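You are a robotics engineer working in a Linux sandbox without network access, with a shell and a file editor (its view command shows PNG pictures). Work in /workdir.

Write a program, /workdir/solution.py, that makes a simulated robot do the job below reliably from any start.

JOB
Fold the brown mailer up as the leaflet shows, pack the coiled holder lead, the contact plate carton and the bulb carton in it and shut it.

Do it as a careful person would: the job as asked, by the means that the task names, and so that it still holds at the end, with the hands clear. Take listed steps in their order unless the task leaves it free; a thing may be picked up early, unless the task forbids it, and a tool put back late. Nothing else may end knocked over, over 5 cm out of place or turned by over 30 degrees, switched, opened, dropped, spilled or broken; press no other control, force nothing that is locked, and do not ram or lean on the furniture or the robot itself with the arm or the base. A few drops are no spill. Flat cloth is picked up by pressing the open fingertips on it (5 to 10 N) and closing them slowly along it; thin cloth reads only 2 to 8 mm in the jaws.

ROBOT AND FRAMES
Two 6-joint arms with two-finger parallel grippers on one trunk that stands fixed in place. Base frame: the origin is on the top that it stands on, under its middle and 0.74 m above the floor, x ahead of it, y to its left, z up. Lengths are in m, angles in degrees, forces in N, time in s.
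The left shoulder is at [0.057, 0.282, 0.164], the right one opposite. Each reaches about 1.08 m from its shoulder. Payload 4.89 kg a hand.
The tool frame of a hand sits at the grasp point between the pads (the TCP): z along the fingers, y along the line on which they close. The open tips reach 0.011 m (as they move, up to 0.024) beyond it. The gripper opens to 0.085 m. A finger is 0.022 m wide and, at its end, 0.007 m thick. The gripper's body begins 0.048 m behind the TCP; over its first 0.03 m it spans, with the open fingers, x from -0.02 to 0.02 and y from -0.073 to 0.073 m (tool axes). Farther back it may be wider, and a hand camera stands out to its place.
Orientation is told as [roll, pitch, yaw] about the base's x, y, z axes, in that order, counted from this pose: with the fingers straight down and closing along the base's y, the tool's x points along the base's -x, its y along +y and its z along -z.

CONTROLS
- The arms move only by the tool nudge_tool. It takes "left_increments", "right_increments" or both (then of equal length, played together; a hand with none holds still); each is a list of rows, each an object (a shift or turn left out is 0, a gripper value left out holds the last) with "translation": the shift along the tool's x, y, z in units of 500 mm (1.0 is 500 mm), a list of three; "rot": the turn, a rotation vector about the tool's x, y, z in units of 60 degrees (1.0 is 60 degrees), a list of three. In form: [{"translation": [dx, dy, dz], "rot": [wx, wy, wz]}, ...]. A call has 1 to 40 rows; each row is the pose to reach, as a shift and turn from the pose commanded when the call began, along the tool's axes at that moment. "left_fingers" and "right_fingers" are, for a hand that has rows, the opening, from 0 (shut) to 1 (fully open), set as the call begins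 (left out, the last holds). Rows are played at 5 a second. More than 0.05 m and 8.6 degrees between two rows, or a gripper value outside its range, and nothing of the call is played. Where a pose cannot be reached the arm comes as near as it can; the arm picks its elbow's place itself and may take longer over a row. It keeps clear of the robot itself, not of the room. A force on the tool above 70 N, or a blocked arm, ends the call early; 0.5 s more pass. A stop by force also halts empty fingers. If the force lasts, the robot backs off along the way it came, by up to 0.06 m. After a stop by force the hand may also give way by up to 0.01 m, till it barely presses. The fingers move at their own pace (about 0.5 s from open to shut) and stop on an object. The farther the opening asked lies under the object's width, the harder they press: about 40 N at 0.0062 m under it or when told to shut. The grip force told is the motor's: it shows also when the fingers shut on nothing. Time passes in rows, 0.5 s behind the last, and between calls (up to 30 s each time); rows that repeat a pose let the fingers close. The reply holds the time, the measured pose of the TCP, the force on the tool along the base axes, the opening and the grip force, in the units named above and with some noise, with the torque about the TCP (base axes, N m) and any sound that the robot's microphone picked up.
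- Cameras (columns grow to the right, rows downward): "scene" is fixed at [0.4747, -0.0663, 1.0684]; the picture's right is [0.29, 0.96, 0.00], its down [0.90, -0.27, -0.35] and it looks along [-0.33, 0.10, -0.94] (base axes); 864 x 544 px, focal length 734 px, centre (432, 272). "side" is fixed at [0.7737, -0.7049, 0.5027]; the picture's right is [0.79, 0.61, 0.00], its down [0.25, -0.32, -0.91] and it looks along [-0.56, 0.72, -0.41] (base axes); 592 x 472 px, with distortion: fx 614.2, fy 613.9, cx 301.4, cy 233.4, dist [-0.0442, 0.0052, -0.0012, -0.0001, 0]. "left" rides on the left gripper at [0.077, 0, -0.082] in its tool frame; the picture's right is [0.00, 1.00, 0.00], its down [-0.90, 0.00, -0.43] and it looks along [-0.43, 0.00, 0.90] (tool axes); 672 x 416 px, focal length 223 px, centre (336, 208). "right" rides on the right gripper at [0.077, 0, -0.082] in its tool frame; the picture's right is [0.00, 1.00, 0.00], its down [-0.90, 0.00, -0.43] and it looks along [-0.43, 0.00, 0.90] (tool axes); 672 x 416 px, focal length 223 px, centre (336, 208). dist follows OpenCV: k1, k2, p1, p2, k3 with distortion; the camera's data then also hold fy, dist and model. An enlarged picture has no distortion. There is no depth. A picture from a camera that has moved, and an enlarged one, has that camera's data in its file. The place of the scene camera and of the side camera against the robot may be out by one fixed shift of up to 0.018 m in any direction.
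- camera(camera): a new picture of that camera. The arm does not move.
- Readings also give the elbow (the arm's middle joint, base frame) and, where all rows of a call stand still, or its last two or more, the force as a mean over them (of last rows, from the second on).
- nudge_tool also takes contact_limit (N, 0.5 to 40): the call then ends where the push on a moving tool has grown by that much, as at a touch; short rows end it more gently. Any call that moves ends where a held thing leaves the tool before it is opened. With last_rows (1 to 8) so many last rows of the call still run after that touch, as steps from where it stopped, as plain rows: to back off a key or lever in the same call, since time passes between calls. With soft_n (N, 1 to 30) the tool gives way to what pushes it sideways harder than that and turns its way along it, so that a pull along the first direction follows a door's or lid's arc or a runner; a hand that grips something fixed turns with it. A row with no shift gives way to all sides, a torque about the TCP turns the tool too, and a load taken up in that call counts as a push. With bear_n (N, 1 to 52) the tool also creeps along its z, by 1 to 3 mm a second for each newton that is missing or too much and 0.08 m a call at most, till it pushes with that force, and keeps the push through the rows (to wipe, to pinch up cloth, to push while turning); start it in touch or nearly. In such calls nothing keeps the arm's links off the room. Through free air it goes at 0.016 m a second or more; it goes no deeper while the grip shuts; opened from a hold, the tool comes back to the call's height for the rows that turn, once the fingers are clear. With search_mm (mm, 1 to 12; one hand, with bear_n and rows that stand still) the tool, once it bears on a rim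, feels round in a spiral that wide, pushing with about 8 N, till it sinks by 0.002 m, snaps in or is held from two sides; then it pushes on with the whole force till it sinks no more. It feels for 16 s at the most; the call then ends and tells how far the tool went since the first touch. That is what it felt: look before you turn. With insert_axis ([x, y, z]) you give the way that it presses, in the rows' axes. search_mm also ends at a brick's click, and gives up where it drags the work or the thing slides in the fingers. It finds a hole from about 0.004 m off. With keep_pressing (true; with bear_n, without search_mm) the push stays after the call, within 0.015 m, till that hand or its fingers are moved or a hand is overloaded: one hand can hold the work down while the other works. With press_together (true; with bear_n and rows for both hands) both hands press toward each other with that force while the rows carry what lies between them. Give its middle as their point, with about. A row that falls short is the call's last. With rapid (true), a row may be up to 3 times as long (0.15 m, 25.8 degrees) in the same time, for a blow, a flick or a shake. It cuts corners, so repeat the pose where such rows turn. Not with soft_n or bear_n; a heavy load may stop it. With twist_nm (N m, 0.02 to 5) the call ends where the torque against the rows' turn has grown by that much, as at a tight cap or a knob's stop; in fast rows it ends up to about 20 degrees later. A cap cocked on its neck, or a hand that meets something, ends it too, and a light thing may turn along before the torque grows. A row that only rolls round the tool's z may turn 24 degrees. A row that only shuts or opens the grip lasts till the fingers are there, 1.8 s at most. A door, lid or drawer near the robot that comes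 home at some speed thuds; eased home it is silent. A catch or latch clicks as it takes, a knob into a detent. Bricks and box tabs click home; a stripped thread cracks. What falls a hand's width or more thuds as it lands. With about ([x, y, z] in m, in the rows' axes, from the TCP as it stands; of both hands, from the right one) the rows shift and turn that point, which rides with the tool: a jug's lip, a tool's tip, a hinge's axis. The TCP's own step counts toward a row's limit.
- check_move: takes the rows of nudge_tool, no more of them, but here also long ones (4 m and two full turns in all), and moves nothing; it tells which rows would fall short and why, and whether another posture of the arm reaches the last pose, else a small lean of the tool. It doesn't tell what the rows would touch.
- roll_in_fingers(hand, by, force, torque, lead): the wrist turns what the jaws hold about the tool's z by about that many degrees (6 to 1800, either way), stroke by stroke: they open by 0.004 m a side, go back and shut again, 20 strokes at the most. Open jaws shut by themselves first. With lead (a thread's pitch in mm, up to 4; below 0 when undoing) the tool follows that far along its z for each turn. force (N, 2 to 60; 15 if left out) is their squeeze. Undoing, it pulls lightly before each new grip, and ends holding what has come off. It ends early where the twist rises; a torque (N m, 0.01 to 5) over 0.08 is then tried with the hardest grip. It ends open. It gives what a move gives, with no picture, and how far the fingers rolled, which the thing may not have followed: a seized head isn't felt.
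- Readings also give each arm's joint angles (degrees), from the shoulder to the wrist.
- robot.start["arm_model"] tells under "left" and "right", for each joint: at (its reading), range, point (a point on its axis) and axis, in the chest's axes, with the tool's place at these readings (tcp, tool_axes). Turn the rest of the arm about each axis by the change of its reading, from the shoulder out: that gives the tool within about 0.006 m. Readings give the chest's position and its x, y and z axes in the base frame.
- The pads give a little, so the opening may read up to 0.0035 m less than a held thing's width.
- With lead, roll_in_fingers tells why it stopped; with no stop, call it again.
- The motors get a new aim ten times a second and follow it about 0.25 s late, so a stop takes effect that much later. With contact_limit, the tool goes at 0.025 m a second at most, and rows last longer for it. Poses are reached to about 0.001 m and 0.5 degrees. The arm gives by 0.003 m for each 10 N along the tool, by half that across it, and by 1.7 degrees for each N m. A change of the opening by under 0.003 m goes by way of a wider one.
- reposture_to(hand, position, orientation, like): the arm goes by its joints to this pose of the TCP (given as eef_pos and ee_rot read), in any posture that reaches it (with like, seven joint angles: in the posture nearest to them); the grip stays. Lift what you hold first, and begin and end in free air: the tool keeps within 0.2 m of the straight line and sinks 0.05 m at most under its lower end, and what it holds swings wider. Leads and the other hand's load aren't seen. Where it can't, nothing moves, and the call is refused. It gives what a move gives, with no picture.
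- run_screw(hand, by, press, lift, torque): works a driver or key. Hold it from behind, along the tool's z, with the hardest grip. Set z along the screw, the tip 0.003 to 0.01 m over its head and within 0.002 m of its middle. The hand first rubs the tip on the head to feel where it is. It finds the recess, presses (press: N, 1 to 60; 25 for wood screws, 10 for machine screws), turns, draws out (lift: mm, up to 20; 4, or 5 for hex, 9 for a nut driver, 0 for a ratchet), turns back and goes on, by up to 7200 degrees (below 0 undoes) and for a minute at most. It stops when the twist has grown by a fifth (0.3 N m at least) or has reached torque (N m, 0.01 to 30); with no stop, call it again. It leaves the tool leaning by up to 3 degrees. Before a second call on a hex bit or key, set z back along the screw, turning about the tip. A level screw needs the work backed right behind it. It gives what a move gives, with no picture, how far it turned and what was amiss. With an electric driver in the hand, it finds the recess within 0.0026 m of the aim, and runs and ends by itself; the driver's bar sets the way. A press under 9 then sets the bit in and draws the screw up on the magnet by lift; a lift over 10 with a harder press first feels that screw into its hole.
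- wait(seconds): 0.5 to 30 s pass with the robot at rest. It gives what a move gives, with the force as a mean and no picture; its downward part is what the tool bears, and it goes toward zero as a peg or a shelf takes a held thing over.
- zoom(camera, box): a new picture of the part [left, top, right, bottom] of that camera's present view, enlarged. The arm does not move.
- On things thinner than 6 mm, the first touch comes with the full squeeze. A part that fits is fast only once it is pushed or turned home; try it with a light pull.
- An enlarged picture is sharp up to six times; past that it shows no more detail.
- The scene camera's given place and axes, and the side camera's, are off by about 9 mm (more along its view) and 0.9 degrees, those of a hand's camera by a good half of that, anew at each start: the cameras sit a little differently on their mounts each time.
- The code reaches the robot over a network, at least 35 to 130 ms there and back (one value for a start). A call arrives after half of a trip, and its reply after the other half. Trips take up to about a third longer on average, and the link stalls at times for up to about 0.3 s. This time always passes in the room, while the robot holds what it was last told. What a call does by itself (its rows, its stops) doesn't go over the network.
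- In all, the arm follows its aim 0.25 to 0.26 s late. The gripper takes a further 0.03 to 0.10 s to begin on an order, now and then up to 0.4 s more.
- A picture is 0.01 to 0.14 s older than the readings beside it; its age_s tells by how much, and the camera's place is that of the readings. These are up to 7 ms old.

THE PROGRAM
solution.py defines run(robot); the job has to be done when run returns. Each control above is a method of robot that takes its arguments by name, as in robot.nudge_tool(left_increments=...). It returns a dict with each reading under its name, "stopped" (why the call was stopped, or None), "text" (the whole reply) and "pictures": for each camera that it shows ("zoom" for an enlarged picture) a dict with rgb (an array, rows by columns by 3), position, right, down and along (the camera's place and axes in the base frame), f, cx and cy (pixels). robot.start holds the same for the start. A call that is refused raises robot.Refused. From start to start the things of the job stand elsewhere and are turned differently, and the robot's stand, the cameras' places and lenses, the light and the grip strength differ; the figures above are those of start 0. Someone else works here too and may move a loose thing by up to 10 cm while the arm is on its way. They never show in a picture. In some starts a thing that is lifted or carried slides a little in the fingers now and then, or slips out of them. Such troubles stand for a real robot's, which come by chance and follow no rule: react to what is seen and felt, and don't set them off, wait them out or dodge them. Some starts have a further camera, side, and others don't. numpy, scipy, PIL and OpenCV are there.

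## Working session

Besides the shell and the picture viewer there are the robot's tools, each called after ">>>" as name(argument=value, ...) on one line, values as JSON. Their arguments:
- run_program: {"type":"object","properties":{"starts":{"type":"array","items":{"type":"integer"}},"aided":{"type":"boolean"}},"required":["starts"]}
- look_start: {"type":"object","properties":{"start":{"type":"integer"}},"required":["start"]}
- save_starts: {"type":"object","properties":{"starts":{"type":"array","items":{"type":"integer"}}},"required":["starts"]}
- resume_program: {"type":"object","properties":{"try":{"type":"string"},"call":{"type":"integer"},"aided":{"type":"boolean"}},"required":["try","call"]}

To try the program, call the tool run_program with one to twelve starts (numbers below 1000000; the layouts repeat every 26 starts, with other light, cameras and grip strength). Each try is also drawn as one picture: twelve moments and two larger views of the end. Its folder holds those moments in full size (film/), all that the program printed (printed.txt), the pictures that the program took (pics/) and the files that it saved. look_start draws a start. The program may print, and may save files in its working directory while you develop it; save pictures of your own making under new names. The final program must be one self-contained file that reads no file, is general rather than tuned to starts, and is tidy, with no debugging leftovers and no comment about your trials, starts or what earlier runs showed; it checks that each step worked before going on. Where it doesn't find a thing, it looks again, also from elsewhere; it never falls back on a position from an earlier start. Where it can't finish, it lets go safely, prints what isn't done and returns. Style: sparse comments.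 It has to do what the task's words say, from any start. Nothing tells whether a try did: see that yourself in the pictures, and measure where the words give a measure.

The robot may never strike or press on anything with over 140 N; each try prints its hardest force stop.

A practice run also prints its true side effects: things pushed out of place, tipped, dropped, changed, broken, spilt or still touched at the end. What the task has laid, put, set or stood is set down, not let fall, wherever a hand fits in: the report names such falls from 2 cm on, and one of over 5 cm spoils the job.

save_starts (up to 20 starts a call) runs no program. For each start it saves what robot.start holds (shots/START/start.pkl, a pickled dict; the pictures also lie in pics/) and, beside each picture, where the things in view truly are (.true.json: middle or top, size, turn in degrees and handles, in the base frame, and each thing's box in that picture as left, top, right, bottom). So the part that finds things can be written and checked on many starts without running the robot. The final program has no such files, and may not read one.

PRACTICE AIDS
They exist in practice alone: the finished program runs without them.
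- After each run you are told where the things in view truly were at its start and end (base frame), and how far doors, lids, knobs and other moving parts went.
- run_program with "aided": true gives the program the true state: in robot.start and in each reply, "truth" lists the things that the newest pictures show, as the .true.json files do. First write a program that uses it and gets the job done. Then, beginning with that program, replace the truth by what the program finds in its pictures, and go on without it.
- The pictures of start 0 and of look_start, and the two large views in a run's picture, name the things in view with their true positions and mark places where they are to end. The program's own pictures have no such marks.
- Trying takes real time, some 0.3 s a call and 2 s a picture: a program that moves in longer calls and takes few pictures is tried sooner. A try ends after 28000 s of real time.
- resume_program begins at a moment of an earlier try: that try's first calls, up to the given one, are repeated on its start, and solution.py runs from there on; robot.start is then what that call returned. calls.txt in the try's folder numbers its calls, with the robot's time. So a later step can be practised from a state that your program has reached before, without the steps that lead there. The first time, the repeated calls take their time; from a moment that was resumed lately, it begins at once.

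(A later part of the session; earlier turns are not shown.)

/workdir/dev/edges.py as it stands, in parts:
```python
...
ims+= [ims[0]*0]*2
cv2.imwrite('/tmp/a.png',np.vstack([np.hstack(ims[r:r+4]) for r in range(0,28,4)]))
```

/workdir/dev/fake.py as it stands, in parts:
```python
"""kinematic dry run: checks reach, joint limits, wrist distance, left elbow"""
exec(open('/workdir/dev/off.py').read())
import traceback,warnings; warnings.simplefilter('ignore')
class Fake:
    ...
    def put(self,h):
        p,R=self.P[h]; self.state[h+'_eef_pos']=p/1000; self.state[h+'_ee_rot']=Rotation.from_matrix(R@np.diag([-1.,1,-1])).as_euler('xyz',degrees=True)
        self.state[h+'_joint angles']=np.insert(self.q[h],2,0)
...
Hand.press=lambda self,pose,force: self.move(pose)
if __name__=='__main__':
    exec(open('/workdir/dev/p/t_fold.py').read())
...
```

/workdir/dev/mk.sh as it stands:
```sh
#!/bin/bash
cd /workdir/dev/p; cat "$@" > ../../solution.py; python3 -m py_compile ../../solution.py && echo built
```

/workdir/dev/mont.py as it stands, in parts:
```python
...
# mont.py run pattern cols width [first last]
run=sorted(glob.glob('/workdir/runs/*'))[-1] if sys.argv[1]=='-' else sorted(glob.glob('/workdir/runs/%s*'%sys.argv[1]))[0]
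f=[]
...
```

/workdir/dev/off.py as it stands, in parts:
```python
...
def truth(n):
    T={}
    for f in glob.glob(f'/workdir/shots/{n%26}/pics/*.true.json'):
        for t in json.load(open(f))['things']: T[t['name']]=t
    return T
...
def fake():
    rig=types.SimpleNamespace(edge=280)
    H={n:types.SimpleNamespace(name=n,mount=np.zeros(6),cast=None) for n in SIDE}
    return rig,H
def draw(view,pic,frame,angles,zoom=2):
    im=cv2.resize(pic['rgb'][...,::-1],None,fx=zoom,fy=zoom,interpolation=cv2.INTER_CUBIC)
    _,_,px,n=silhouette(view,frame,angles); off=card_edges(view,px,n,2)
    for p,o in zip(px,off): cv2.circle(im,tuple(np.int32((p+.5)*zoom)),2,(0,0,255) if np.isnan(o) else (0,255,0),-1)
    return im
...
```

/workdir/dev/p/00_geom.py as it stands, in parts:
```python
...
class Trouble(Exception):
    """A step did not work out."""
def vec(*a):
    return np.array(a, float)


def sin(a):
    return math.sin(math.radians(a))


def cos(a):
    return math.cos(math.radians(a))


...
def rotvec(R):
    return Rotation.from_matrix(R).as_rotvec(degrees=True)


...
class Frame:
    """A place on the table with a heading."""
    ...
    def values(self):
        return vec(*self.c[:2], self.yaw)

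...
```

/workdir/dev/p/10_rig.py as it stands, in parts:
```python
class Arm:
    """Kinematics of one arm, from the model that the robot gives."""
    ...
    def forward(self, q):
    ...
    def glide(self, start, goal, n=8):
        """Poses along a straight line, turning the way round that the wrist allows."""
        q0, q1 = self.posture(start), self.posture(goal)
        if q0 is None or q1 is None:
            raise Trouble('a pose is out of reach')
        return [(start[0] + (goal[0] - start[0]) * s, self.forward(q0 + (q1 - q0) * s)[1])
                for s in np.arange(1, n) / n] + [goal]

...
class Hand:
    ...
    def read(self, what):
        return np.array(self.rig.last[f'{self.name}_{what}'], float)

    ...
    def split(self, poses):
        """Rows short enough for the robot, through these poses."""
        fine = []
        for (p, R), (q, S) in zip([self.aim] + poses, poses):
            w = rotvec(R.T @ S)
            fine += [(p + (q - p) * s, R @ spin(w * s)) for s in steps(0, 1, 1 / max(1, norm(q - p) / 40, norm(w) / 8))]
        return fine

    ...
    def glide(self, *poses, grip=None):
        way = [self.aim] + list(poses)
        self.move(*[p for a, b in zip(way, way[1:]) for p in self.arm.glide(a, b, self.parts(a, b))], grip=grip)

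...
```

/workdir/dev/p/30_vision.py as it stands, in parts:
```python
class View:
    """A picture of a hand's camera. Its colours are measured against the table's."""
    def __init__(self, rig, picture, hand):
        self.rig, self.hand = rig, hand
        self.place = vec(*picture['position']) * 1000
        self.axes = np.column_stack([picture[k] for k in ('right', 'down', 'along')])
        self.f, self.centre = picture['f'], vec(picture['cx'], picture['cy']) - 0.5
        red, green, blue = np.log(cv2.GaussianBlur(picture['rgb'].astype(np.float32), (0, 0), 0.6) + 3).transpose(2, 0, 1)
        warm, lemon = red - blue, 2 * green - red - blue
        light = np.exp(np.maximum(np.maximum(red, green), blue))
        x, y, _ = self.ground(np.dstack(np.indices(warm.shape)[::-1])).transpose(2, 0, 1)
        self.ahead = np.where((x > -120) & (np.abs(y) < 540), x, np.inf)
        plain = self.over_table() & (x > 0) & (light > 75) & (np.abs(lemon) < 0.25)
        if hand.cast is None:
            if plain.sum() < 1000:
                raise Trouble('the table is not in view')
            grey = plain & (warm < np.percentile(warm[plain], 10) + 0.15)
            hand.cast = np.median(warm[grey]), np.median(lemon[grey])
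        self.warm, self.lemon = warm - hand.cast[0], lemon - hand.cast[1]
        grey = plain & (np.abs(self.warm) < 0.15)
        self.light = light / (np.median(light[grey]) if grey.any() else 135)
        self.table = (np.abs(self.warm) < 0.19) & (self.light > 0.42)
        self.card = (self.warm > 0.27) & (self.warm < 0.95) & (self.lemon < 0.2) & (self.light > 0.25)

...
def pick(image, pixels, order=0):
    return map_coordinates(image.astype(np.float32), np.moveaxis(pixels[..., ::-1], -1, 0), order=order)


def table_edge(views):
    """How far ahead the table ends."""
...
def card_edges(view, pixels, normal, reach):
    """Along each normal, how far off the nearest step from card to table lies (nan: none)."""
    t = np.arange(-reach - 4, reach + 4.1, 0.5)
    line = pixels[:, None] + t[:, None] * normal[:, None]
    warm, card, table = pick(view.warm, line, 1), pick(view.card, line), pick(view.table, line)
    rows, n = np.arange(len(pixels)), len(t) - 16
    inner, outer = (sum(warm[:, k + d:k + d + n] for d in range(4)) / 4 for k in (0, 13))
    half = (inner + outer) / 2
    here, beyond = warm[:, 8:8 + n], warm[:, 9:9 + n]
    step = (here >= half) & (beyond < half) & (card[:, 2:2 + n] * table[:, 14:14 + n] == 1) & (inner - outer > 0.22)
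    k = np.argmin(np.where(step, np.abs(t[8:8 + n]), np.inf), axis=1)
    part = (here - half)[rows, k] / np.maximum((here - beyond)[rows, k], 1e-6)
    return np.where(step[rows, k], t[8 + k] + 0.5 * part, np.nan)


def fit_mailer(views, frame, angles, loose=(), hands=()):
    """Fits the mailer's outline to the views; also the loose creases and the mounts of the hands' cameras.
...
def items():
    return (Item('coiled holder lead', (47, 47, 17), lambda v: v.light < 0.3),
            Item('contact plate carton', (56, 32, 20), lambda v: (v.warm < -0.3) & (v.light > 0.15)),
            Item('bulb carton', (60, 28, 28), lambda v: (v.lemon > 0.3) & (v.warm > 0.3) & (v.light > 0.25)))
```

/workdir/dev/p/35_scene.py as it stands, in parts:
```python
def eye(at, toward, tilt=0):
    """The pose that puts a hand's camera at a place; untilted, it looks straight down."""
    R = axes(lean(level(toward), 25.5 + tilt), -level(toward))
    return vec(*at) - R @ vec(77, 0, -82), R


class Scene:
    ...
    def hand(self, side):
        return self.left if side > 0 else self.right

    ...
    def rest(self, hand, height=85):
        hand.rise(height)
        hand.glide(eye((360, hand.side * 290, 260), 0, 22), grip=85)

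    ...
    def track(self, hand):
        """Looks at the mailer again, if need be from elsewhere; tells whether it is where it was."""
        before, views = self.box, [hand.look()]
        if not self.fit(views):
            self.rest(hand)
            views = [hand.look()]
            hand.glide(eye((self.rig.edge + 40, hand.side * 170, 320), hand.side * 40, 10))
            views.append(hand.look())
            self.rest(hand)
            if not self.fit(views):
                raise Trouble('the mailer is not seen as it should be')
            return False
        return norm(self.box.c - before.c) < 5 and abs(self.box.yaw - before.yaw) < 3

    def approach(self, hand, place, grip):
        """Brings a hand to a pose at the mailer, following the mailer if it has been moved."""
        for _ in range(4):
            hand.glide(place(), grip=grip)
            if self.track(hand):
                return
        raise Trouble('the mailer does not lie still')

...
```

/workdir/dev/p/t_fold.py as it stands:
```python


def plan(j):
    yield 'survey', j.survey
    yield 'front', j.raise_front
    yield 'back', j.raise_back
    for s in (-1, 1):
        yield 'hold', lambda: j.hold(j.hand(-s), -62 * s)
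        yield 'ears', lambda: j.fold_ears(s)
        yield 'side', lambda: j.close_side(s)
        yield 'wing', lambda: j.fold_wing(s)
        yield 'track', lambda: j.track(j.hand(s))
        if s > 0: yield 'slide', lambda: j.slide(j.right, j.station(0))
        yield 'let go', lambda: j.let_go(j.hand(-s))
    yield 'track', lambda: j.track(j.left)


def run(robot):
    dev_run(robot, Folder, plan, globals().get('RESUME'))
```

```bash
cd /workdir; sed -n 12,45p runs/044_start18/moves.txt | cut -c1-150; cat > dev/show.py <<'E'
"""show.py RUN n1,n2,.. [cols width] : overlays of the fit on logged shots"""
exec(open('/workdir/dev/off.py').read())
run=sorted(glob.glob('/workdir/runs/*'),key=os.path.getmtime)[-1] if sys.argv[1]=='-' else sorted(glob.glob('/workdir/runs/%s*'%sys.argv[1]))[0]
D=pickle.load(open(run+'/dev.pkl','rb'))
def view_of(s):
    rig=types.SimpleNamespace(edge=s['edge']); h=types.SimpleNamespace(name=s['hand'],mount=s['mount'],cast=s['cast'])
    return View(rig,s['pic'],h)
if __name__=='__main__':
    want=[int(a) for a in sys.argv[2].split(',')] if sys.argv[2]!='all' else [s['n'] for s in D['shots'] if s['box'] is not None]
    cols,w=(int(sys.argv[3]),int(sys.argv[4])) if len(sys.argv)>3 else (2,800)
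    ims=[]
    for s in D['shots']:
        if s['n'] in want:
            v=view_of(s)
            f,a,ag,db=fit_mailer([v],Frame(*s['box']),s['angles'],[k for k,x in s['angles'].items() if x])
            im=cv2.resize(draw(v,s['pic'],f,a),(w,w*416//672),interpolation=cv2.INTER_AREA); cv2.putText(im,f"{s['n']} {s['hand']} {ag:.2f}",(5,18),0,.6,(0,255,255),2); ims.append(im)
    while len(ims)%cols: ims.append(ims[0]*0)
    cv2.imwrite('/tmp/a.png',np.vstack([np.hstack(ims[r:r+cols]) for r in range(0,len(ims),cols)]))
E
python3 dev/show.py 044 25,28,58,60 2 700
```

```text
32 take_front/prise_front l [115.3  34.1   0.3] F[-0.3 -1.  -0.2] o0.0 r [-9.5 -8.1  2.3] F[-4.8 -3.9 38. ] o75.2
33 take_front/prise_front l [114.2  34.7   0.2] F[-0.   0.1 -0.2] o0.0 r [-9.5 -8.1  2.3] F[-4.9 -4.9 37.7] o75.2
34 take_front/prise_front l [113.1  34.9   0.2] F[ 2.2 -0.7  0. ] o0.0 r [-9.5 -8.1  2.3] F[-4.4 -4.6 37.2] o75.2
35 take_front/prise_front l [111.2  35.5   0.6] F[14.9  1.4  0.5] o0.0 r [-9.8 -8.   2.3] F[-5.8 -4.8 37.5] o75.5
36 take_front/prise_front l [111.1  35.7   3.5] F[14.3  3.3  0.3] o0.0 r [-10.   -8.    2.3] F[-5.9 -4.7 37.8] o75.5
37 take_front/prise_front l [110.1  35.7   9. ] F[14.5  3.2  0.2] o0.0 r [-10.   -8.    2.3] F[-6.  -4.7 37.6] o75.5
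38 take_front/prise_front l [108.3  35.5  14.9] F[17.2  5.   0.7] o0.0 r [-10.   -8.    2.3] F[-6.3 -4.6 38. ] o75.5
39 take_front/prise_front l [104.4  35.6  24.4] F[16.3  5.   4. ] o0.0 r [-10.2  -8.    2.3] F[-6.6 -4.6 37.9] o75.5
40 take_front/prise_front l [99.1 35.7 33.4] F[12.3  2.8  4.7] o0.0 r [-10.2  -8.    2.3] F[-6.8 -4.7 37.7] o75.5
41 take_front/prise_front l [87.7 35.2 44. ] F[11.   7.1  9.6] o0.0 r [-10.2  -8.    2.3] F[-6.7 -4.8 37.7] o75.5
42 take_front/prise_front l [117.3  33.9  49. ] F[0.6 0.2 0. ] o0.0 r [-10.2  -8.    2.3] F[-6.1 -4.6 37.7] o75.5
43 raise_front/take_front l [112.1  35.1  42.9] F[-0.3  0.4 -0.2] o28.2 r [-10.1  -7.9   2.3] F[-6.5 -5.2 37.3] o75.5
44 raise_front/take_front l [56.8 34.5 29.9] F[ 3.7 -0.   0.3] o28.0 r [-10.1  -7.9   2.3] F[-5.4 -4.7 37.3] o75.5
45 raise_front/take_front l [64.7 35.7 22.6] F[3.2 3.8 3.3] o3.3 r [-10.8  -7.8   2.1] F[-9.7 -4.7 38.4] o75.5
46 take_front/pinch l [65.1 35.5 22.6] F[4.2 3.9 3.5] o3.3 r [-10.6  -7.8   2.1] F[-7.9 -4.6 37.9] o75.5
47 rest/rise r [-10.2  -7.6  27.4] F[-0.8  0.4  0.2] o69.8
48 rest/rise r [-11.8  -8.1  85. ] F[ 0.1 -1.1  0.2] o69.8
49 take_front/rest r [   4.2 -376.4  137.9] F[ 0.5 -0.5 -0.2] o85.0
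50 raise_front/roll l [51.4 34.9 27.4] F[-0.9 -0.7  3.4] o2.4
51 raise_front/slide l [35.  -3.  27.5] F[-0.3  1.4  5.8] o3.1
52 raise_front/roll l [30.1 34.9 18.2] F[ 2.1 -0.3 11.2] o3.5
53 dev_run/raise_front l [30.1 35.3 16.8] F[-1.6 -0.8  7.1] o3.2
54 raise_front/roll l [51.5 35.3 27.4] F[ 0.1 -0.5  6.5] o2.8
55 dev_run/raise_front l [51.6 35.2 28.5] F[ 0.1 -0.1  0.1] o30.0
56 rest/rise l [51.4 34.9 82.1] F[-0.2  0.4 -0.7] o30.0
57 raise_front/rest l [ 278.9 -149.5  141.7] F[-0.3  0.4  0.2] o85.1
59 raise_back/approach r [-114.2 -150.4  101.8] F[-0.  -1.6  1.4] o29.6
61 track/rest r [-299.  -100.9  141.3] F[-0.1 -0.6  0.7] o85.3
63 approach/track r [-185.1 -116.   199.3] F[0.3 0.2 0.1] o85.3
65 track/rest r [-298.1  -99.7  139.5] F[ 0.6 -0.4 -0.5] o85.3
66 raise_back/approach r [-115.7 -150.9  100.7] F[ 0.3 -0.   0.8] o30.1
68 track/rest r [-299.3 -100.2  139.4] F[-0.4 -0.4 -0.4] o85.2
70 approach/track r [-183.9 -113.6  200.5] F[ 0.3 -0.2  0.5] o85.2
72 track/rest r [-300.6 -101.7  141.7] F[-0.7  0.3 -0.3] o85.2
```

View /tmp/a.png

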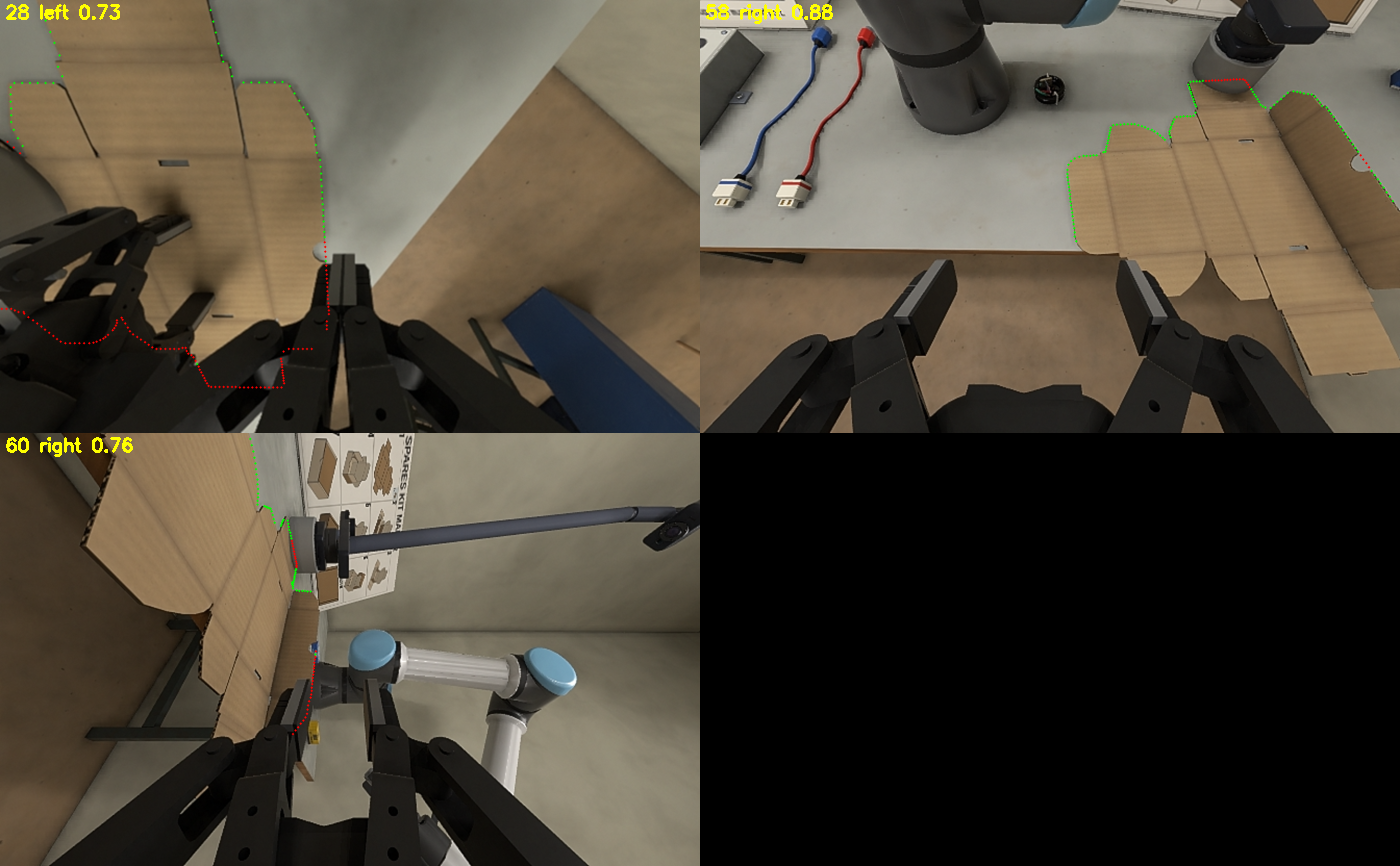

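```bash
cd /workdir; python3 - <<'E'
p='/workdir/dev/p/35_scene.py'; s=open(p).read()
s=s.replace("hand.glide(eye((360, hand.side * 290, 260), 0, 22), grip=85)","hand.glide(eye((360, hand.side * 270, 270), hand.side * 22, 20), grip=85)")
s=s.replace('''"""Brings a hand to a pose at the mailer, following the mailer if it has been moved."""''','''"""Brings a hand to a pose at the mailer while the other one watches whether the mailer stays put."""''')
s=s.replace("""            if self.track(hand):
                return
""","""            if self.track(self.hand(-hand.side)):
                return
""")
s=s.replace("""                raise Trouble('the mailer is not seen as it should be')
            return False
""","""                raise Trouble('the mailer is not seen as it should be')
""")
open(p,'w').write(s)
E
cat > dev/res.py <<'E'
import pickle,glob,sys
run=sorted(glob.glob('/workdir/runs/%s*'%sys.argv[1]))[0]
S=pickle.load(open(run+'/dev.pkl','rb'))['states']; s=S[int(sys.argv[2])]
import json,numpy as np
s['model']=json.loads(json.dumps(s['model'],default=lambda a:a.tolist()))
open('/workdir/dev/p/t_res.py','w').write('\nRESUME = '+repr(s)+'\n')
print('resume',run.split('/')[-1],'call',s['n'])
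E
cat > dev/b.sh <<'E'
#!/bin/bash
# b.sh plan [RUN k]
cd /workdir; extra=""
if [ -n "$2" ]; then python3 dev/res.py $2 $3; extra=t_res.py; fi
dev/mk.sh $(cd dev/p; ls [0-8]*.py) t_log.py $1 $extra
E
chmod +x dev/b.sh; python3 dev/fake.py; dev/b.sh t_fold.py 044 2; sed -n 56,60p runs/044_start18/calls.txt | cut -c1-100
```

```text
3 285 {('left wrist', 'survey/rest'): 277, ('wrist1', 'survey/rest'): 507, ('right wrist', 'fold_wing'): 283, ('wrist1', 'fold_wing'): 507, ('left wrist', 'fold_wing'): 284}
5 365 {('wrist1', 'fold_wing'): 509}
16 300 {('wrist1', 'fold_wing'): 508}
7 285 {('wrist1', 'survey/rest'): 494, ('right wrist', 'fold_wing'): 283, ('wrist1', 'fold_wing'): 507, ('left wrist', 'fold_wing'): 284}
10 320 {('wrist1', 'fold_wing'): 508}
resume 044_start18 call 58
built
56 123.3 s nudge_tool
57 125.6 s nudge_tool
58 125.6 s camera
59 129.4 s nudge_tool
60 129.5 s camera
```

>>> resume_program(try="044_start18", call=58, aided=true)

```text
start 18: the program ran to its end; ended at 264 s after 56 calls; force stops 0; side effects: kit box front is still touched; kit box left inner is still touched; picture: runs/045_start18/film.png
truly, at the start (base frame, m): brown mailer middle [0.15, 0.033, 0.002], turned 121.0 degrees; coiled holder lead middle [0.054, -0.284, 0.009], turned -71.0 degrees; brown mailer inside top [0.147, 0.031, 0.003], turned 121.0 degrees; contact plate carton middle [0.028, 0.292, 0.01], turned -122.0 degrees; bulb carton middle [0.224, 0.384, 0.014], turned -107.0 degrees; brown mailer left front ear middle [0.269, -0.016, 0.002], turned to -0.0 degrees (shut 90.0, open 0.0); brown mailer front wall middle [0.218, 0.073, 0.002], turned to 0.0 degrees (shut 90.0, open 0.0); brown mailer left outer wall middle [0.206, -0.063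, 0.002], turned to -0.0 degrees (shut 90.0, open 0.0); brown mailer left wall top middle [0.222, -0.089, 0.002], turned to -0.0 degrees (shut 90.0, open 0.0); brown mailer left inner wall middle [0.237, -0.115, 0.002], turned to -0.0 degrees (shut 90.0, open 0.0); brown mailer right front ear middle [0.165, 0.16, 0.002], turned to -0.0 degrees (shut 90.0, open 0.0); brown mailer left back ear middle [0.135, -0.095, 0.002], turned to 0.0 degrees (shut 90.0, open 0.0); brown mailer right outer wall middle [0.094, 0.128, 0.002], turned to -0.0 degrees (shut 90.0, open 0.0)
truly, at the end (base frame, m): brown mailer middle [0.223, 0.007, 0.009], turned 152.0 degrees; coiled holder lead middle [0.054, -0.284, 0.009], turned -71.0 degrees; brown mailer inside top [0.221, 0.004, 0.01], turned 152.0 degrees; contact plate carton middle [0.028, 0.292, 0.01], turned -122.0 degrees; bulb carton middle [0.224, 0.384, 0.014], turned -107.0 degrees; brown mailer left inner wall middle [0.299, -0.033, 0.073], turned to 78.0 degrees (shut 90.0, open 0.0); brown mailer front wall middle [0.245, 0.054, 0.036], turned to 90.0 degrees (shut 90.0, open 0.0); brown mailer left wall top middle [0.322, -0.045, 0.065], turned to 33.7 degrees (shut 90.0, open 0.0); brown mailer right front ear middle [0.155, 0.102, 0.027], turned to -1.0 degrees (shut 90.0, open 0.0); brown mailer left front ear middle [0.305, -0.003, 0.041], turned to 90.4 degrees (shut 90.0, open 0.0); brown mailer left outer wall middle [0.309, -0.038, 0.038], turned to 52.9 degrees (shut 90.0, open 0.0); brown mailer left back ear middle [0.276, -0.06, 0.045], turned to 87.0 degrees (shut 90.0, open 0.0); brown mailer left lid wing middle [0.264, -0.094, 0.119], turned to 1.2 degrees (shut 90.0, open 0.0); brown mailer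 right outer wall middle [0.125, 0.059, 0.002], turned to 2.9 degrees (shut 90.0, open 0.0); brown mailer lid middle [0.183, -0.052, 0.112], turned to -0.4 degrees (shut 90.0, open 0.0); brown mailer back wall middle [0.194, -0.042, 0.036], turned to 79.3 degrees (shut 90.0, open 0.0)
truly, parts that move: brown mailer left front ear turns from 90 (shut) to 0 (open) degrees: -0 at the start, -14.8 to 171.8 on the way, 90.4 at the end; brown mailer front wall turns from 90 (shut) to 0 (open) degrees: 0 at the start, 0 to 143.6 on the way, 90 at the end; brown mailer left outer wall turns from 90 (shut) to 0 (open) degrees: -0 at the start, -2.7 to 91 on the way, 52.9 at the end; brown mailer left wall top turns from 90 (shut) to 0 (open) degrees: -0 at the start, -4 to 65 on the way, 33.7 at the end; brown mailer left inner wall turns from 90 (shut) to 0 (open) degrees: -0 at the start, -3.2 to 121.9 on the way, 78 at the end; brown mailer right front ear turns from 90 (shut) to 0 (open) degrees: -0 at the start, -14.8 to -0 on the way, -1 at the end; brown mailer left back ear turns from 90 (shut) to 0 (open) degrees: 0 at the start, -8.4 to 164 on the way, 87 at the end; brown mailer right outer wall turns from 90 (shut) to 0 (open) degrees: -0 at the start, -0 to 2.9 on the way, 2.9 at the end
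== 2 back at call 58
   [60] fit l1 [216.5  -2.6  95. ] d [ 0.3 -1.6 -0. ] agree 0.74 [0.7 0.2 0.2] front=87
        true [0.217, -0.001, 0.002] -265.0 F=86
   [71] fit r1 [219.    0.5  93.4] d [ 2.5  3.1 -1.6] agree 0.92 [0.5 0.2 0.2] front=86 back=82
        true [0.219, 0.001, 0.002] -267.0 B=83 F=85
== 3 hold at call 71
   [73] fit r1 [219.4   0.5  93.3] d [ 0.3  0.  -0.1] agree 0.95 [0.5 0.2 0.2] front=85 back=82
        true [0.219, 0.001, 0.002] -267.0 F=85 B=83
   [78] fit r1 [220.2   7.5  62. ] d [ 0.7 -2.5  0. ] agree 0.86 [2.  1.1 0.1] front=90 back=79
        true [0.22, 0.009, 0.002] 62.0 F=90 B=79
   [78] fit r1 [220.6   7.3  62. ] d [ 0.4 -0.2  0. ] agree 0.85 [1.6 0.9 0.1] front=90 back=79
        true [0.22, 0.009, 0.002] 62.0 F=90 B=79
   [83] fit r2 [218.3   8.7  62.2] d [-1.2 -1.3  0.2] agree 0.76 [0.5 0.4 0.1] front=90 back=77
        true [0.22, 0.009, 0.002] 62.0 F=90 B=76
== 4 ears at call 83
== 5 side at call 94
Traceback (most recent call last):
  File "solution.py", line 948, in dev_run
    step()
    ~~~~^^
  File "solution.py", line 965, in <lambda>
    yield 'side', lambda: j.close_side(s)
                          ~~~~~~~~~~~~^^^
  File "solution.py", line 838, in close_side
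    raise Trouble('the tab of a side wall did not click into its slot')
<run_path>.Trouble: the tab of a side wall did not click into its slot
```

```bash
cd /workdir; cat runs/045_start18/moves.txt | cut -c1-170; python3 dev/show.py 045 60,71,78,82 2 700
```

```text
59 raise_back/approach r [-113.8 -150.7  102.1] F[-0.3 -0.2 -0.1] o29.3
61 dev_run/raise_back r [-114.2 -151.2   -0.8] F[-0.  -0.4  0.5] o29.3
62 dev_run/raise_back r [-85.3 -98.    2.6] F[ 0.2 -0.   0.2] o29.3
63 raise_back/pinch r [-82.7 -97.5   1.8] F[-0.1  0.3  0.2] o2.8
64 dev_run/raise_back r [ -25.  -101.4   25.2] F[-5.1 -2.5 15.5] o5.9
65 dev_run/raise_back r [ -23.5 -101.8   24.1] F[-1.  -3.5 10.9] o4.8
66 dev_run/raise_back r [-51.7 -99.5  34.3] F[-1.1 -0.   0.7] o2.9
67 dev_run/raise_back r [-51.9 -98.6  33.4] F[ 0.4 -0.   0.1] o24.8
68 dev_run/raise_back r [ -54.1 -149.2   64.9] F[0.6 0.1 0. ] o24.8
69 rest/rise r [ -55.3 -149.8   84. ] F[0.  0.1 0.5] o24.8
70 raise_back/rest r [-272.7 -109.6  148.9] F[ 0.1 -0.7 -0.7] o85.3
72 hold/approach l [53.5 47.4 89. ] F[-0.5  0.6 -0.3] o44.6
74 <lambda>/hold l [52.3 45.1 29.5] F[-0.8  1.2 -0.3] o44.6
75 <lambda>/hold l [50.4 44.3 24.2] F[0.7 0.6 3.8] o2.7
76 hold/pinch l [50.5 44.5 24.2] F[ 0.6 -0.   3.4] o2.7
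77 hold/slide l [75.6  9.6 24.2] F[-0.1 -0.5  2.8] o2.7
79 track/rest r [-182.3 -242.6  149.8] F[-0.7 -0.2  0.4] o85.3
81 hold/track r [-104.4 -198.5  200.2] F[-0.7  0.3  0.3] o85.3
83 track/rest r [-182.7 -243.3  148.6] F[ 0.1 -0.2  0. ] o85.3
84 fold_ears/fold_ear r [ -81.6 -179.6   49. ] F[-1.   0.2 -0.3] o0.2
85 fold_ears/fold_ear l [52.8 44.4 24.2] F[2.1 5.  2.9] o3.1 r [ -79.5 -104.8   17.7] F[ 0.2 -5.8  2.9] o0.2
86 fold_ears/fold_ear r [-34.2 -48.7  16.5] F[ 0.1 -0.3 -0.1] o0.2
87 fold_ears/fold_ear l [52.5 42.3 24.2] F[-0.5  0.4  3.4] o2.7
88 fold_ears/fold_ear r [ -26.  -154.8   38.5] F[ 0.3  0.6 -0.2] o0.2
89 fold_ears/straighten_back r [ -89.1 -150.4   37.1] F[-0.  -0.1  0.3] o0.2
90 fold_ears/fold_ear r [  82.7 -179.4   47. ] F[ 1.4 -0.9  0. ] o0.2
91 fold_ears/fold_ear l [52.7 42.3 24.1] F[ 0.2 -1.4  3.7] o2.7 r [  80.2 -103.8   17. ] F[ 0.6  0.1 -0.3] o0.2
92 fold_ears/fold_ear l [52.8 42.3 24.1] F[2.2 2.4 9.2] o2.7 r [ 35.7 -48.8  18.7] F[-0.1 -0.2  0.6] o0.2
93 fold_ears/fold_ear l [52.8 42.3 24.1] F[0.7 0.3 3.3] o2.7
94 fold_ears/fold_ear l [52.7 42.3 24.1] F[ 0.2 -1.2  2.9] o2.7 r [  29.  -153.3   38. ] F[-0.5  0.1  0.4] o0.2
95 <lambda>/close_side r [   4.4 -233.1   70.1] F[-0.8  0.  -0.8] o42.5
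96 <lambda>/close_side l [52.6 42.2 24.1] F[ 0.4 -0.6  6.5] o2.7 r [   6.2 -170.7  -49.8] F[ 0.6  0.4 -0.6] o42.5
97 <lambda>/close_side l [52.7 42.6 24.1] F[0.5 3.9 3. ] o2.7 r [  6.4 -71.9  52.5] F[-1.9 -2.   3.4] o42.5
98 <lambda>/close_side r [  6.6 -66.7  18.6] F[ 1.5 -0.   1.9] o42.5
99 <lambda>/close_side l [52.7 42.8 24.1] F[0.  2.3 3.6] o2.7 r [  6.3 -70.9  16.6] F[-0.5 -1.9  3. ] o29.5
100 <lambda>/close_side l [52.6 42.6 24.1] F[-0.1  2.7  3.1] o3.2 r [  5.8 -74.3  16.8] F[ 0.7 -1.6  2.7] o23.0
101 <lambda>/close_side l [52.4 42.  24.1] F[-1.  -0.   2.9] o2.6 r [  5.8 -78.3  16.5] F[0.5 1.4 4.9] o16.8
102 <lambda>/close_side l [52.5 42.5 24.1] F[-0.7  1.9  3.2] o2.6 r [  6.  -80.   16.2] F[ 0.6 -0.2  2.8] o11.3
103 <lambda>/close_side r [  6.2 -80.5   9.2] F[-0.  -2.7 13.7] o11.3
104 <lambda>/close_side l [52.4 41.7 24.1] F[-0.7 -1.3  2.8] o2.6 r [  6.1 -80.    9.1] F[0.6 1.7 0.2] o13.7
105 <lambda>/close_side l [52.5 43.1 24.1] F[-0.1  2.2  3.9] o2.6 r [  5.9 -80.    9.6] F[ 0.4 -2.2 -3.9] o10.6
106 <lambda>/close_side l [52.6 43.4 24. ] F[-0.4  3.8  2.9] o2.6 r [  6.4 -80.3   3.6] F[ 0.1 -2.8  7.6] o10.2
107 <lambda>/close_side l [52.7 42.2 24.1] F[-0.5 -0.2  3. ] o2.6 r [  6.5 -80.6   3.7] F[0.2 0.7 0.2] o13.7
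108 <lambda>/close_side l [52.2 43.6 25.4] F[0.3 6.  7.3] o3.0 r [  4.3 -79.9  10.3] F[-0.2 -5.8 -6. ] o10.5
109 <lambda>/close_side l [52.9 44.1 24. ] F[-0.5  2.3  3.3] o3.0 r [  5.1 -79.3   5. ] F[-0.7 -4.8  9. ] o9.6
110 <lambda>/close_side l [52.6 43.6 24.1] F[0.4 3.8 4.2] o3.0 r [  5.1 -78.3   3.1] F[-0.5 -2.8  5.7] o13.4
111 <lambda>/close_side r [  5.2 -79.    3.7] F[ 0.3  0.8 -0. ] o19.7
112 <lambda>/close_side l [52.4 42.8 25.4] F[-0.1 -1.5  7.3] o2.9 r [  3.5 -78.5  79.9] F[ 0.5 -0.3 -1.3] o19.7
```

View /tmp/a.png

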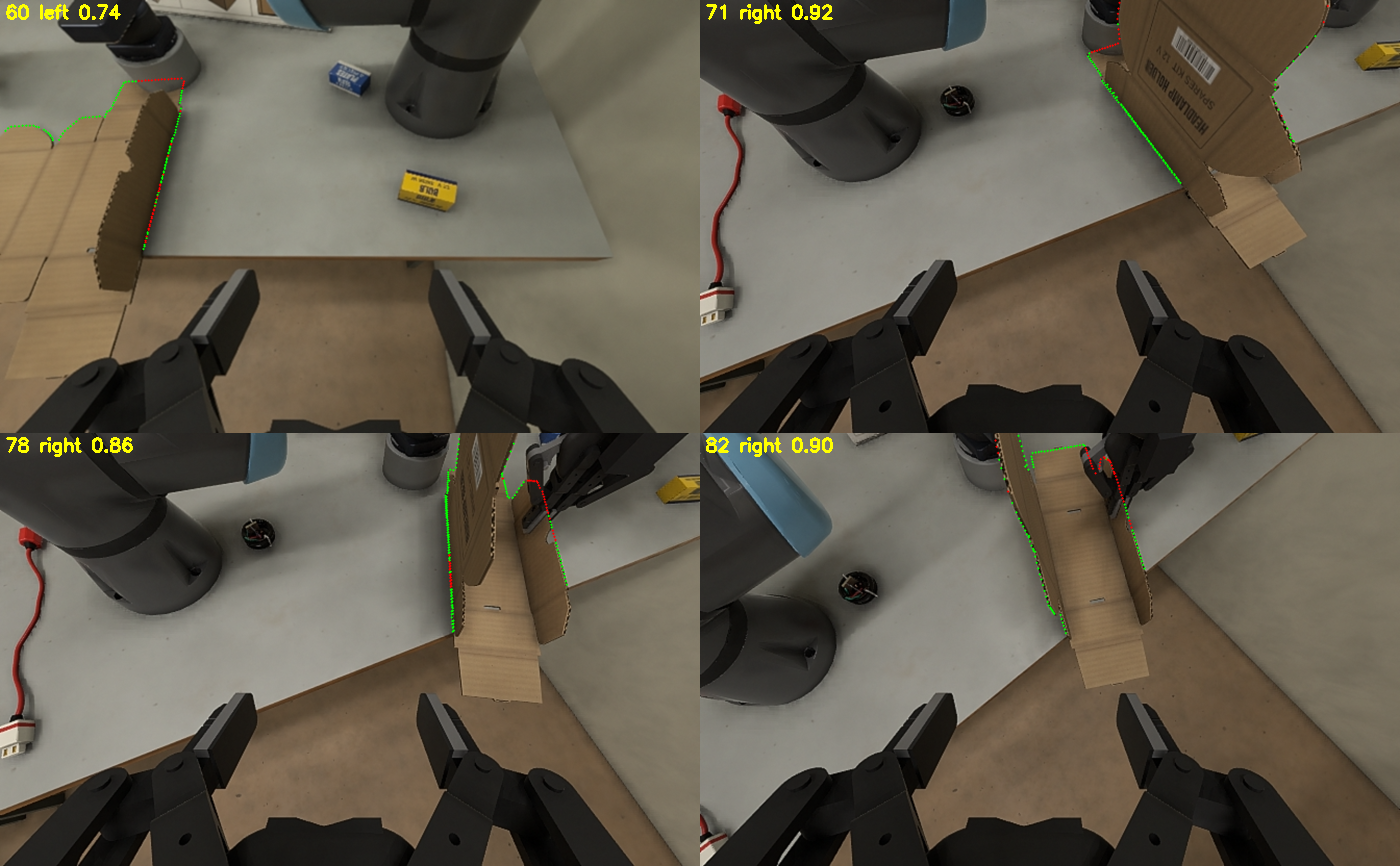

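```bash
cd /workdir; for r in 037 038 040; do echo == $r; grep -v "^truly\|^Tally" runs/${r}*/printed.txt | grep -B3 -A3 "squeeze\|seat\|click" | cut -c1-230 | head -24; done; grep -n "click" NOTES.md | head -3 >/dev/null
```

```text
== 037
w9.5 [  6.7 -80.   14.1] [ 2.2 -2.3  2.5] 9.3 4.4 [] [89.9, 71.4, 108.7]
z10 [  6.9 -80.1  11.5] [-0.9 -0.6  6.5] 9.5 5.0 [] [89.7, 79.4, 101.0]
   STOP stopped in row 3 (right hand): the held thing left the tool; the commanded pose is now the measured 
z6 [  6.5 -79.9   7.8] [ 0.3 -0.7 -1.2] 9.5 4.5 ['heard: click', 'stopped in row 3 (right hand): the held thing left the tool; the commanded pose is now the measured one'] [89.6, 80.8, 99.6]
z4 [  6.8 -79.9   7.5] [ 1.9 -0.4  5. ] 9.4 4.8 [] [89.8, 80.8, 99.6]
z22 [  5.6 -81.7  19.9] [ 1.1 -3.5 -8. ] 10.8 6.7 [] [89.6, 80.7, 99.6]
w6.5 [  5.5 -81.9  20.3] [ 0.  -3.4 -3.1] 10.0 22.9 [] [89.6, 80.7, 99.7]
== 038
[1] start [0.289, 0.0, 0.002] 150.0 0 li=57.1 lo=90.0 lt=85.9 lfe=97.6 lbe=93.7 F=89.6 rfe=-7.1 B=82.6 lw=1.4
[2] loc [0.289, 0.0, 0.002] 150.0 0 li=57.1 lo=89.9 lt=85.9 lfe=97.5 lbe=93.6 F=89.6 rfe=-7.1 B=82.7 lw=1.4
    at 0.2894 -0.0004 59.9
[6] squeeze  r [  6.9 -80.   16.4] F[-0.9 -1.1  7. ] o9.0
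[7]  [0.289, 0.0, 0.002] 150.0 0 li=109.9 lo=90.1 lt=70.2 lfe=89.6 lbe=89.6 F=89.7 rfe=-7.1 lw=1.4 B=83.2
    heard: click
   STOP stopped in row 6 (right hand): the held thing left the tool; the comma
[9] seat  r [  5.8 -80.1   5.8] F[ 0.3 -1.8  2.3] o9.1
[10]  [0.29, 0.0, 0.002] 150.0 0 li=98.6 lo=89.6 lfe=89.5 lt=81.7 lbe=89.4 F=89.6 rfe=-7.1 B=83.2 lw=1.4 rbe=-6.6
Traceback (most recent call last):
== 040
[24] down  l [ 4.9 66.2 14. ] F[-0.6 -0.6  2.2] o41.9 r [ 50.8 -44.1  27.9] F[-0.  -1.1  9.7] o2.8
[25] down [0.291, 0.0, 0.002] 28.0 0 ri=57.2 ro=90.5 rt=85.6 rfe=99.1 rbe=95.1 lfe=89.5 F=90.0 lt=80.9 li=98.2 lo=89.5 B=82.7
   STOP stopped in row 3 (left hand): the held thing left the tool; the comman
[30] squeeze  l [ 6.  79.6 15.9] F[-0.6  0.2  1.3] o9.0
[31]  [0.291, -0.001, 0.002] 28.0 0 ri=110.4 ro=90.0 rt=69.6 rfe=89.5 rbe=89.5 lfe=89.4 F=90.0 lt=80.9 li=98.2 lo=89.5 rw=-1.3
    heard: click
[32] seat  l [ 6.8 79.8 10.7] F[-1.3 -1.8 14.4] o9.0 heard: click
[33]  [0.291, -0.001, 0.002] 28.0 0 ri=99.9 ro=89.7 rfe=89.5 rt=80.5 rbe=89.4 lfe=89.4 F=90.1 lt=80.9 li=98.2 lo=89.5 B=82.8
[38] w30  l [-55.   92.5 100.6] F[-1.5  0.9  0.9] o35.5
[39]  [0.291, -0.001, 0.003] 28.0 1 rw=17.2 lfe=89.5 F=91.0 lt=80.9 li=98.2 lo=89.6 rt=79.9 rbe=89.5 lw=92.1 ro=89.6 ri=99.2
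```

```bash
cd /workdir; python3 - <<'E'
p='/workdir/dev/p/30_vision.py'; s=open(p).read()
s=s.replace("""        grey = plain & (np.abs(self.warm) < 0.15)
""","""        self.excess = np.exp(red) - np.exp(blue + hand.cast[0])
        grey = plain & (np.abs(self.warm) < 0.15)
""")
s=s.replace("""    warm, card, table = pick(view.warm, line, 1), pick(view.card, line), pick(view.table, line)
    rows, n = np.arange(len(pixels)), len(t) - 16
    inner, outer = (sum(warm[:, k + d:k + d + n] for d in range(4)) / 4 for k in (0, 13))
    half = (inner + outer) / 2
    here, beyond = warm[:, 8:8 + n], warm[:, 9:9 + n]
    step = (here >= half) & (beyond < half) & (card[:, 2:2 + n] * table[:, 14:14 + n] == 1) & (inner - outer > 0.22)
""","""    brown, card, table = pick(view.excess, line, 1), pick(view.card, line), pick(view.table, line)
    rows, n = np.arange(len(pixels)), len(t) - 16
    inner, outer = (sum(brown[:, k + d:k + d + n] for d in range(4)) / 4 for k in (0, 13))
    half = (inner + outer) / 2
    here, beyond = brown[:, 8:8 + n], brown[:, 9:9 + n]
    step = (here >= half) & (beyond < half) & (card[:, 2:2 + n] * table[:, 14:14 + n] == 1) & (inner > 1.5 * outer)
""")
open(p,'w').write(s)
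E
cat > /tmp/c.py <<'E'
exec(open('/workdir/dev/off.py').read())
for d in sorted(glob.glob('/workdir/runs/043*')):
    n=int(d.split('start')[1]); T=truth(n); m=T['brown mailer']; tf=Frame(m['centre'][0]*1000,m['centre'][1]*1000,m['yaw']-90)
    S=[s for s in pickle.load(open(d+'/shots.pkl','rb')) if s[0]!='scene']
    rig,H=fake()
    V=[View(rig,p,H[h]) for h,p,_ in S]
    rig.edge=table_edge(V)
    f2,a,agree,doubt=fit_mailer(V,tf,{},hands=list(H.values()))
    print(n,f2.values()-tf.values(),round(agree,2),H['left'].mount,H['right'].mount)
for r in ('044','045'):
    D=pickle.load(open(glob.glob(f'/workdir/runs/{r}*')[0]+'/dev.pkl','rb'))
    if r=='044':
        rig,H=fake(); rig.edge=299.5; V=[View(rig,s['pic'],H[s['hand']]) for s in D['shots'][:8]]
        f2,a,agree,doubt=fit_mailer(V,Frame(150,33,31),{},hands=list(H.values())); print(f2.values(),H['left'].mount,H['right'].mount)
    for s in D['shots']:
        if s['box'] is None or (r=='044' and s['n']>60): continue
        f,a,ag,db=fit_mailer([View(rig,s['pic'],H[s['hand']])],Frame(*s['box']),s['angles'],list(s['angles']))
        print(s['n'],s['hand'],f.values(),round(ag,2),db,vec(*a.values()),s['truth'].get('brown mailer',{}).get('centre'))
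E
python3 /tmp/c.py
```

```text
13 [-0.69  0.38  0.33] 0.86 [-4.21 -5.5   9.   -0.42 -0.38 -0.04] [-2.46  1.35  5.31  0.04 -0.27  0.19]
17 [ 2.14 -0.82  0.11] 0.83 [ 2.36  2.63  9.39  0.25 -0.28  0.63] [ 0.63  6.01 -5.11  0.    0.2   0.43]
18 [-0.12 -0.93 -0.49] 0.88 [ 4.81 -1.37  3.34  0.25 -0.44  0.06] [ 6.45  1.71 -5.38  0.46  0.18 -0.15]
3 [-0.02 -0.66  0.19] 0.84 [ 2.26  2.7  -2.77 -0.05  0.27  0.05] [-4.38  0.49  1.71 -0.27 -0.1  -0.37]
4 [ 0.47 -0.48  0.28] 0.85 [-1.45  0.43  2.05 -0.33 -0.84  0.21] [ 0.77 -2.43 -2.69  0.55 -0.02 -0.12]
9 [ 0.58 -0.31 -0.04] 0.88 [-1.45  0.31 -1.46  0.58 -0.37 -0.03] [ 1.03  2.58  5.47  0.32 -0.59 -0.07]
[149.49  32.1   30.6 ] [ 4.25 -1.72  3.14  0.3  -0.37 -0.03] [ 6.6   1.45 -5.62  0.42  0.14 -0.22]
20 right [149.86  31.78  30.59] 0.89 [0.19 0.2  0.08] [] [0.15, 0.033, 0.002]
28 left [149.61  32.34  30.9 ] 0.81 [0.32 0.4  0.19] [] [0.15, 0.033, 0.002]
58 right [216.62  -0.82  94.93] 0.86 [0.5  0.25 0.15] [87.73] [0.217, -0.001, 0.002]
60 right [221.27  -3.67  94.86] 0.7 [1.43 1.46 0.63] [86.08] [0.217, -0.001, 0.002]
60 left [216.63  -2.46  95.18] 0.7 [0.66 0.27 0.19] [87.16] [0.217, -0.001, 0.002]
71 right [219.53   0.65  93.24] 0.94 [0.44 0.24 0.17] [86.65 81.56] [0.219, 0.001, 0.002]
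73 right [219.88   0.67  93.15] 0.95 [0.44 0.24 0.17] [85.58 81.55] [0.219, 0.001, 0.002]
78 right [219.33   8.37  62.04] 0.81 [1.46 0.84 0.13] [90.51 78.73] [0.22, 0.009, 0.002]
80 right [219.75   8.22  62.  ] 0.76 [1.72 0.94 0.14] [90.27 78.29] [0.22, 0.009, 0.002]
82 right [217.84   8.78  62.33] 0.92 [0.59 0.57 0.17] [90.69 77.25] [0.22, 0.009, 0.002]
```

```bash
cd /workdir; cat > /tmp/c.py <<'E'
exec(open('/workdir/dev/off.py').read())
for d in sorted(glob.glob('/workdir/runs/043*')):
    n=int(d.split('start')[1]); T=truth(n); m=T['brown mailer']; tf=Frame(m['centre'][0]*1000,m['centre'][1]*1000,m['yaw']-90)
    S=[s for s in pickle.load(open(d+'/shots.pkl','rb')) if s[0]!='scene']
    rig,H=fake()
    V=[View(rig,p,H[h]) for h,p,_ in S]
    rig.edge=table_edge(V)
    out=[]
    for h in H:
        f2,a,agree,doubt=fit_mailer([v for v in V if v.hand is H[h]],tf,{},hands=[H[h]])
        out+=[f2.values()-tf.values(),H[h].mount]
    print(n,*out)
    # consistency of camera place with tool pose
    o=[]
    for h,p,last in S:
        R=Rotation.from_euler('xyz',last[h+'_ee_rot'],degrees=True).as_matrix()@np.diag([-1.,1,-1])
        o.append(((p['position']-np.array(last[h+'_eef_pos']))*1000@R).round(1))
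    if n==17: print(o,[p['age_s'] for _,p,_ in S],[p['f'] for _,p,_ in S]); print([l for l in open(d+'/printed.txt')][:0]); print({k:(t.get('pivot'),t['centre']) for k,t in T.items()})
E
python3 /tmp/c.py
```

```text
13 [-0.12  0.08  0.56] [-2.72 -6.09  9.09 -0.54 -0.6  -0.24] [-0.76  0.47  0.27] [-2.55  1.11  5.3   0.02 -0.25  0.23]
17 [ 2.55 -0.94  0.08] [ 2.61  3.12  9.41  0.26 -0.32  0.64] [ 1.89 -0.75  0.18] [ 0.8   5.93 -5.07  0.01  0.18  0.39]
[array([ 76.8,  -0.4, -82.2]), array([ 76. ,   0.1, -81.9]), array([ 75.9,   0. , -81.5]), array([ 76.1,   0.6, -81.3]), array([ 76.5,  -0.6, -81. ]), array([ 77.4,  -0.3, -81.9]), array([ 76.6,   0.4, -82.8])] [0.051, 0.026, 0.026, 0.029, 0.041, 0.038, 0.051] [222.6, 222.6, 222.6, 222.6, 222.6, 222.6, 222.6]
[]Traceback (most recent call last):
  File "/tmp/c.py", line 18, in <module>
    if n==17: print(o,[p['age_s'] for _,p,_ in S],[p['f'] for _,p,_ in S]); print([l for l in open(d+'/printed.txt')][:0]); print({k:(t.get('pivot'),t['centre']) for k,t in T.items()})
                                                                                                                                                     ~^^^^^^^^^^
KeyError: 'centre'
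```

```bash
cd /workdir; cat > /tmp/c.py <<'E'
exec(open('/workdir/dev/off.py').read())
A0=np.array([[0,1,0],[-cos(25.5),0,-sin(25.5)],[-sin(25.5),0,cos(25.5)]]).T
for d in sorted(glob.glob('/workdir/runs/043*'))[1:4]:
    S=[s for s in pickle.load(open(d+'/shots.pkl','rb')) if s[0]!='scene']
    st=pickle.load(open(f'/workdir/shots/{d.split("start")[1]}/start.pkl','rb'))
    print(d, st['chest position'])
    for h,p,last in S:
        R=Rotation.from_euler('xyz',last[h+'_ee_rot'],degrees=True).as_matrix()@np.diag([-1.,1,-1])
        A=np.column_stack([p[k] for k in ('right','down','along')])
        arm=Arm(st['arm_model'][h],vec(*st['chest position'])*1000); t,Rk,_,_=arm.forward(np.array(last[h+'_joint angles'])[Arm.USED])
        print(h[0],((p['position']-np.array(last[h+'_eef_pos']))*1000@R).round(1),rotvec(R.T@A@A0.T),'fk',t-np.array(last[h+'_eef_pos'])*1000,rotvec(R.T@Rk))
E
python3 /tmp/c.py
```

```text
/workdir/runs/043_start17 [0.0, -0.0001, 0.164]
l [ 76.8  -0.4 -82.2] [ 0.07 -0.08  0.02] fk [-0.23  0.07 -0.03] [-0.04  0.02  0.02]
r [ 76.    0.1 -81.9] [ 0.09 -0.09  0.04] fk [ 0.01 -0.06 -0.25] [-0.08  0.02  0.02]
r [ 75.9   0.  -81.5] [ 0.06 -0.06 -0.01] fk [-0.24  0.3   0.38] [ 0.03 -0.05 -0.04]
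r [ 76.1   0.6 -81.3] [-0.05 -0.06 -0.02] fk [ 0.04 -0.16  0.2 ] [-0.01  0.   -0.05]
r [ 76.5  -0.6 -81. ] [0.07 0.05 0.02] fk [ 0.26  0.23 -0.51] [-0.07  0.   -0.01]
l [ 77.4  -0.3 -81.9] [ 0.07 -0.32  0.19] fk [-0.66  0.01 -0.13] [-0.07  0.03  0.06]
l [ 76.6   0.4 -82.8] [-0.14  0.11 -0.05] fk [-0.23 -0.07  0.45] [ 0.01 -0.07 -0.06]
/workdir/runs/043_start18 [-0.0001, -0.0001, 0.164]
l [ 77.9  -0.3 -81. ] [ 0.08 -0.01  0.06] fk [-0.6  -0.11 -0.27] [0.05 0.02 0.01]
r [ 76.9  -0.7 -80.9] [0.04 0.   0.07] fk [-0.23 -0.14 -0.1 ] [-0.02  0.03  0.02]
r [ 76.7  -1.2 -81.1] [-0.04  0.05 -0.  ] fk [ 0.21 -0.46  0.07] [0.03 0.04 0.02]
r [ 76.   -0.5 -81.5] [-0.02 -0.01  0.13] fk [-0.01 -0.12 -0.02] [0.01 0.06 0.04]
r [ 77.5   0.2 -80.6] [0.03 0.07 0.02] fk [ 0.05 -0.52 -0.04] [-0.    0.02  0.09]
l [ 78.   -0.6 -81.3] [0.06 0.04 0.05] fk [-0.2  -0.4   0.19] [-0.03 -0.04  0.02]
l [ 77.1  -0.6 -82.2] [-0.    0.    0.09] fk [-0.04  0.05  0.09] [-0.05  0.07 -0.02]
/workdir/runs/043_start3 [-0.0, 0.0002, 0.1638]
l [ 77.4  -1.3 -82.5] [-0.2   0.24 -0.01] fk [-0.05  0.6  -0.12] [-0.02  0.03 -0.01]
r [ 75.8  -0.1 -81.6] [0.16 0.01 0.  ] fk [-0.01  0.21 -0.25] [ 0.06 -0.09 -0.06]
r [ 76.2  -0.8 -81.5] [-0.04 -0.1  -0.24] fk [-0.19  0.51  0.13] [ 0.04  0.01 -0.11]
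r [ 76.    0.4 -81.3] [0.08 0.03 0.01] fk [-0.32  0.74  0.3 ] [ 0.02  0.03 -0.08]
r [ 76.9  -0.8 -80.9] [-0.02  0.03  0.02] fk [ 0.61  0.36 -0.15] [0.08 0.01 0.04]
l [ 77.2  -0.3 -81.9] [0.09 0.05 0.  ] fk [-0.69  0.18 -0.61] [-0.07 -0.    0.03]
l [ 76.2   0.2 -82.3] [ 0.09  0.05 -0.03] fk [ 0.09  0.32 -0.39] [ 0.05  0.05 -0.1 ]
```

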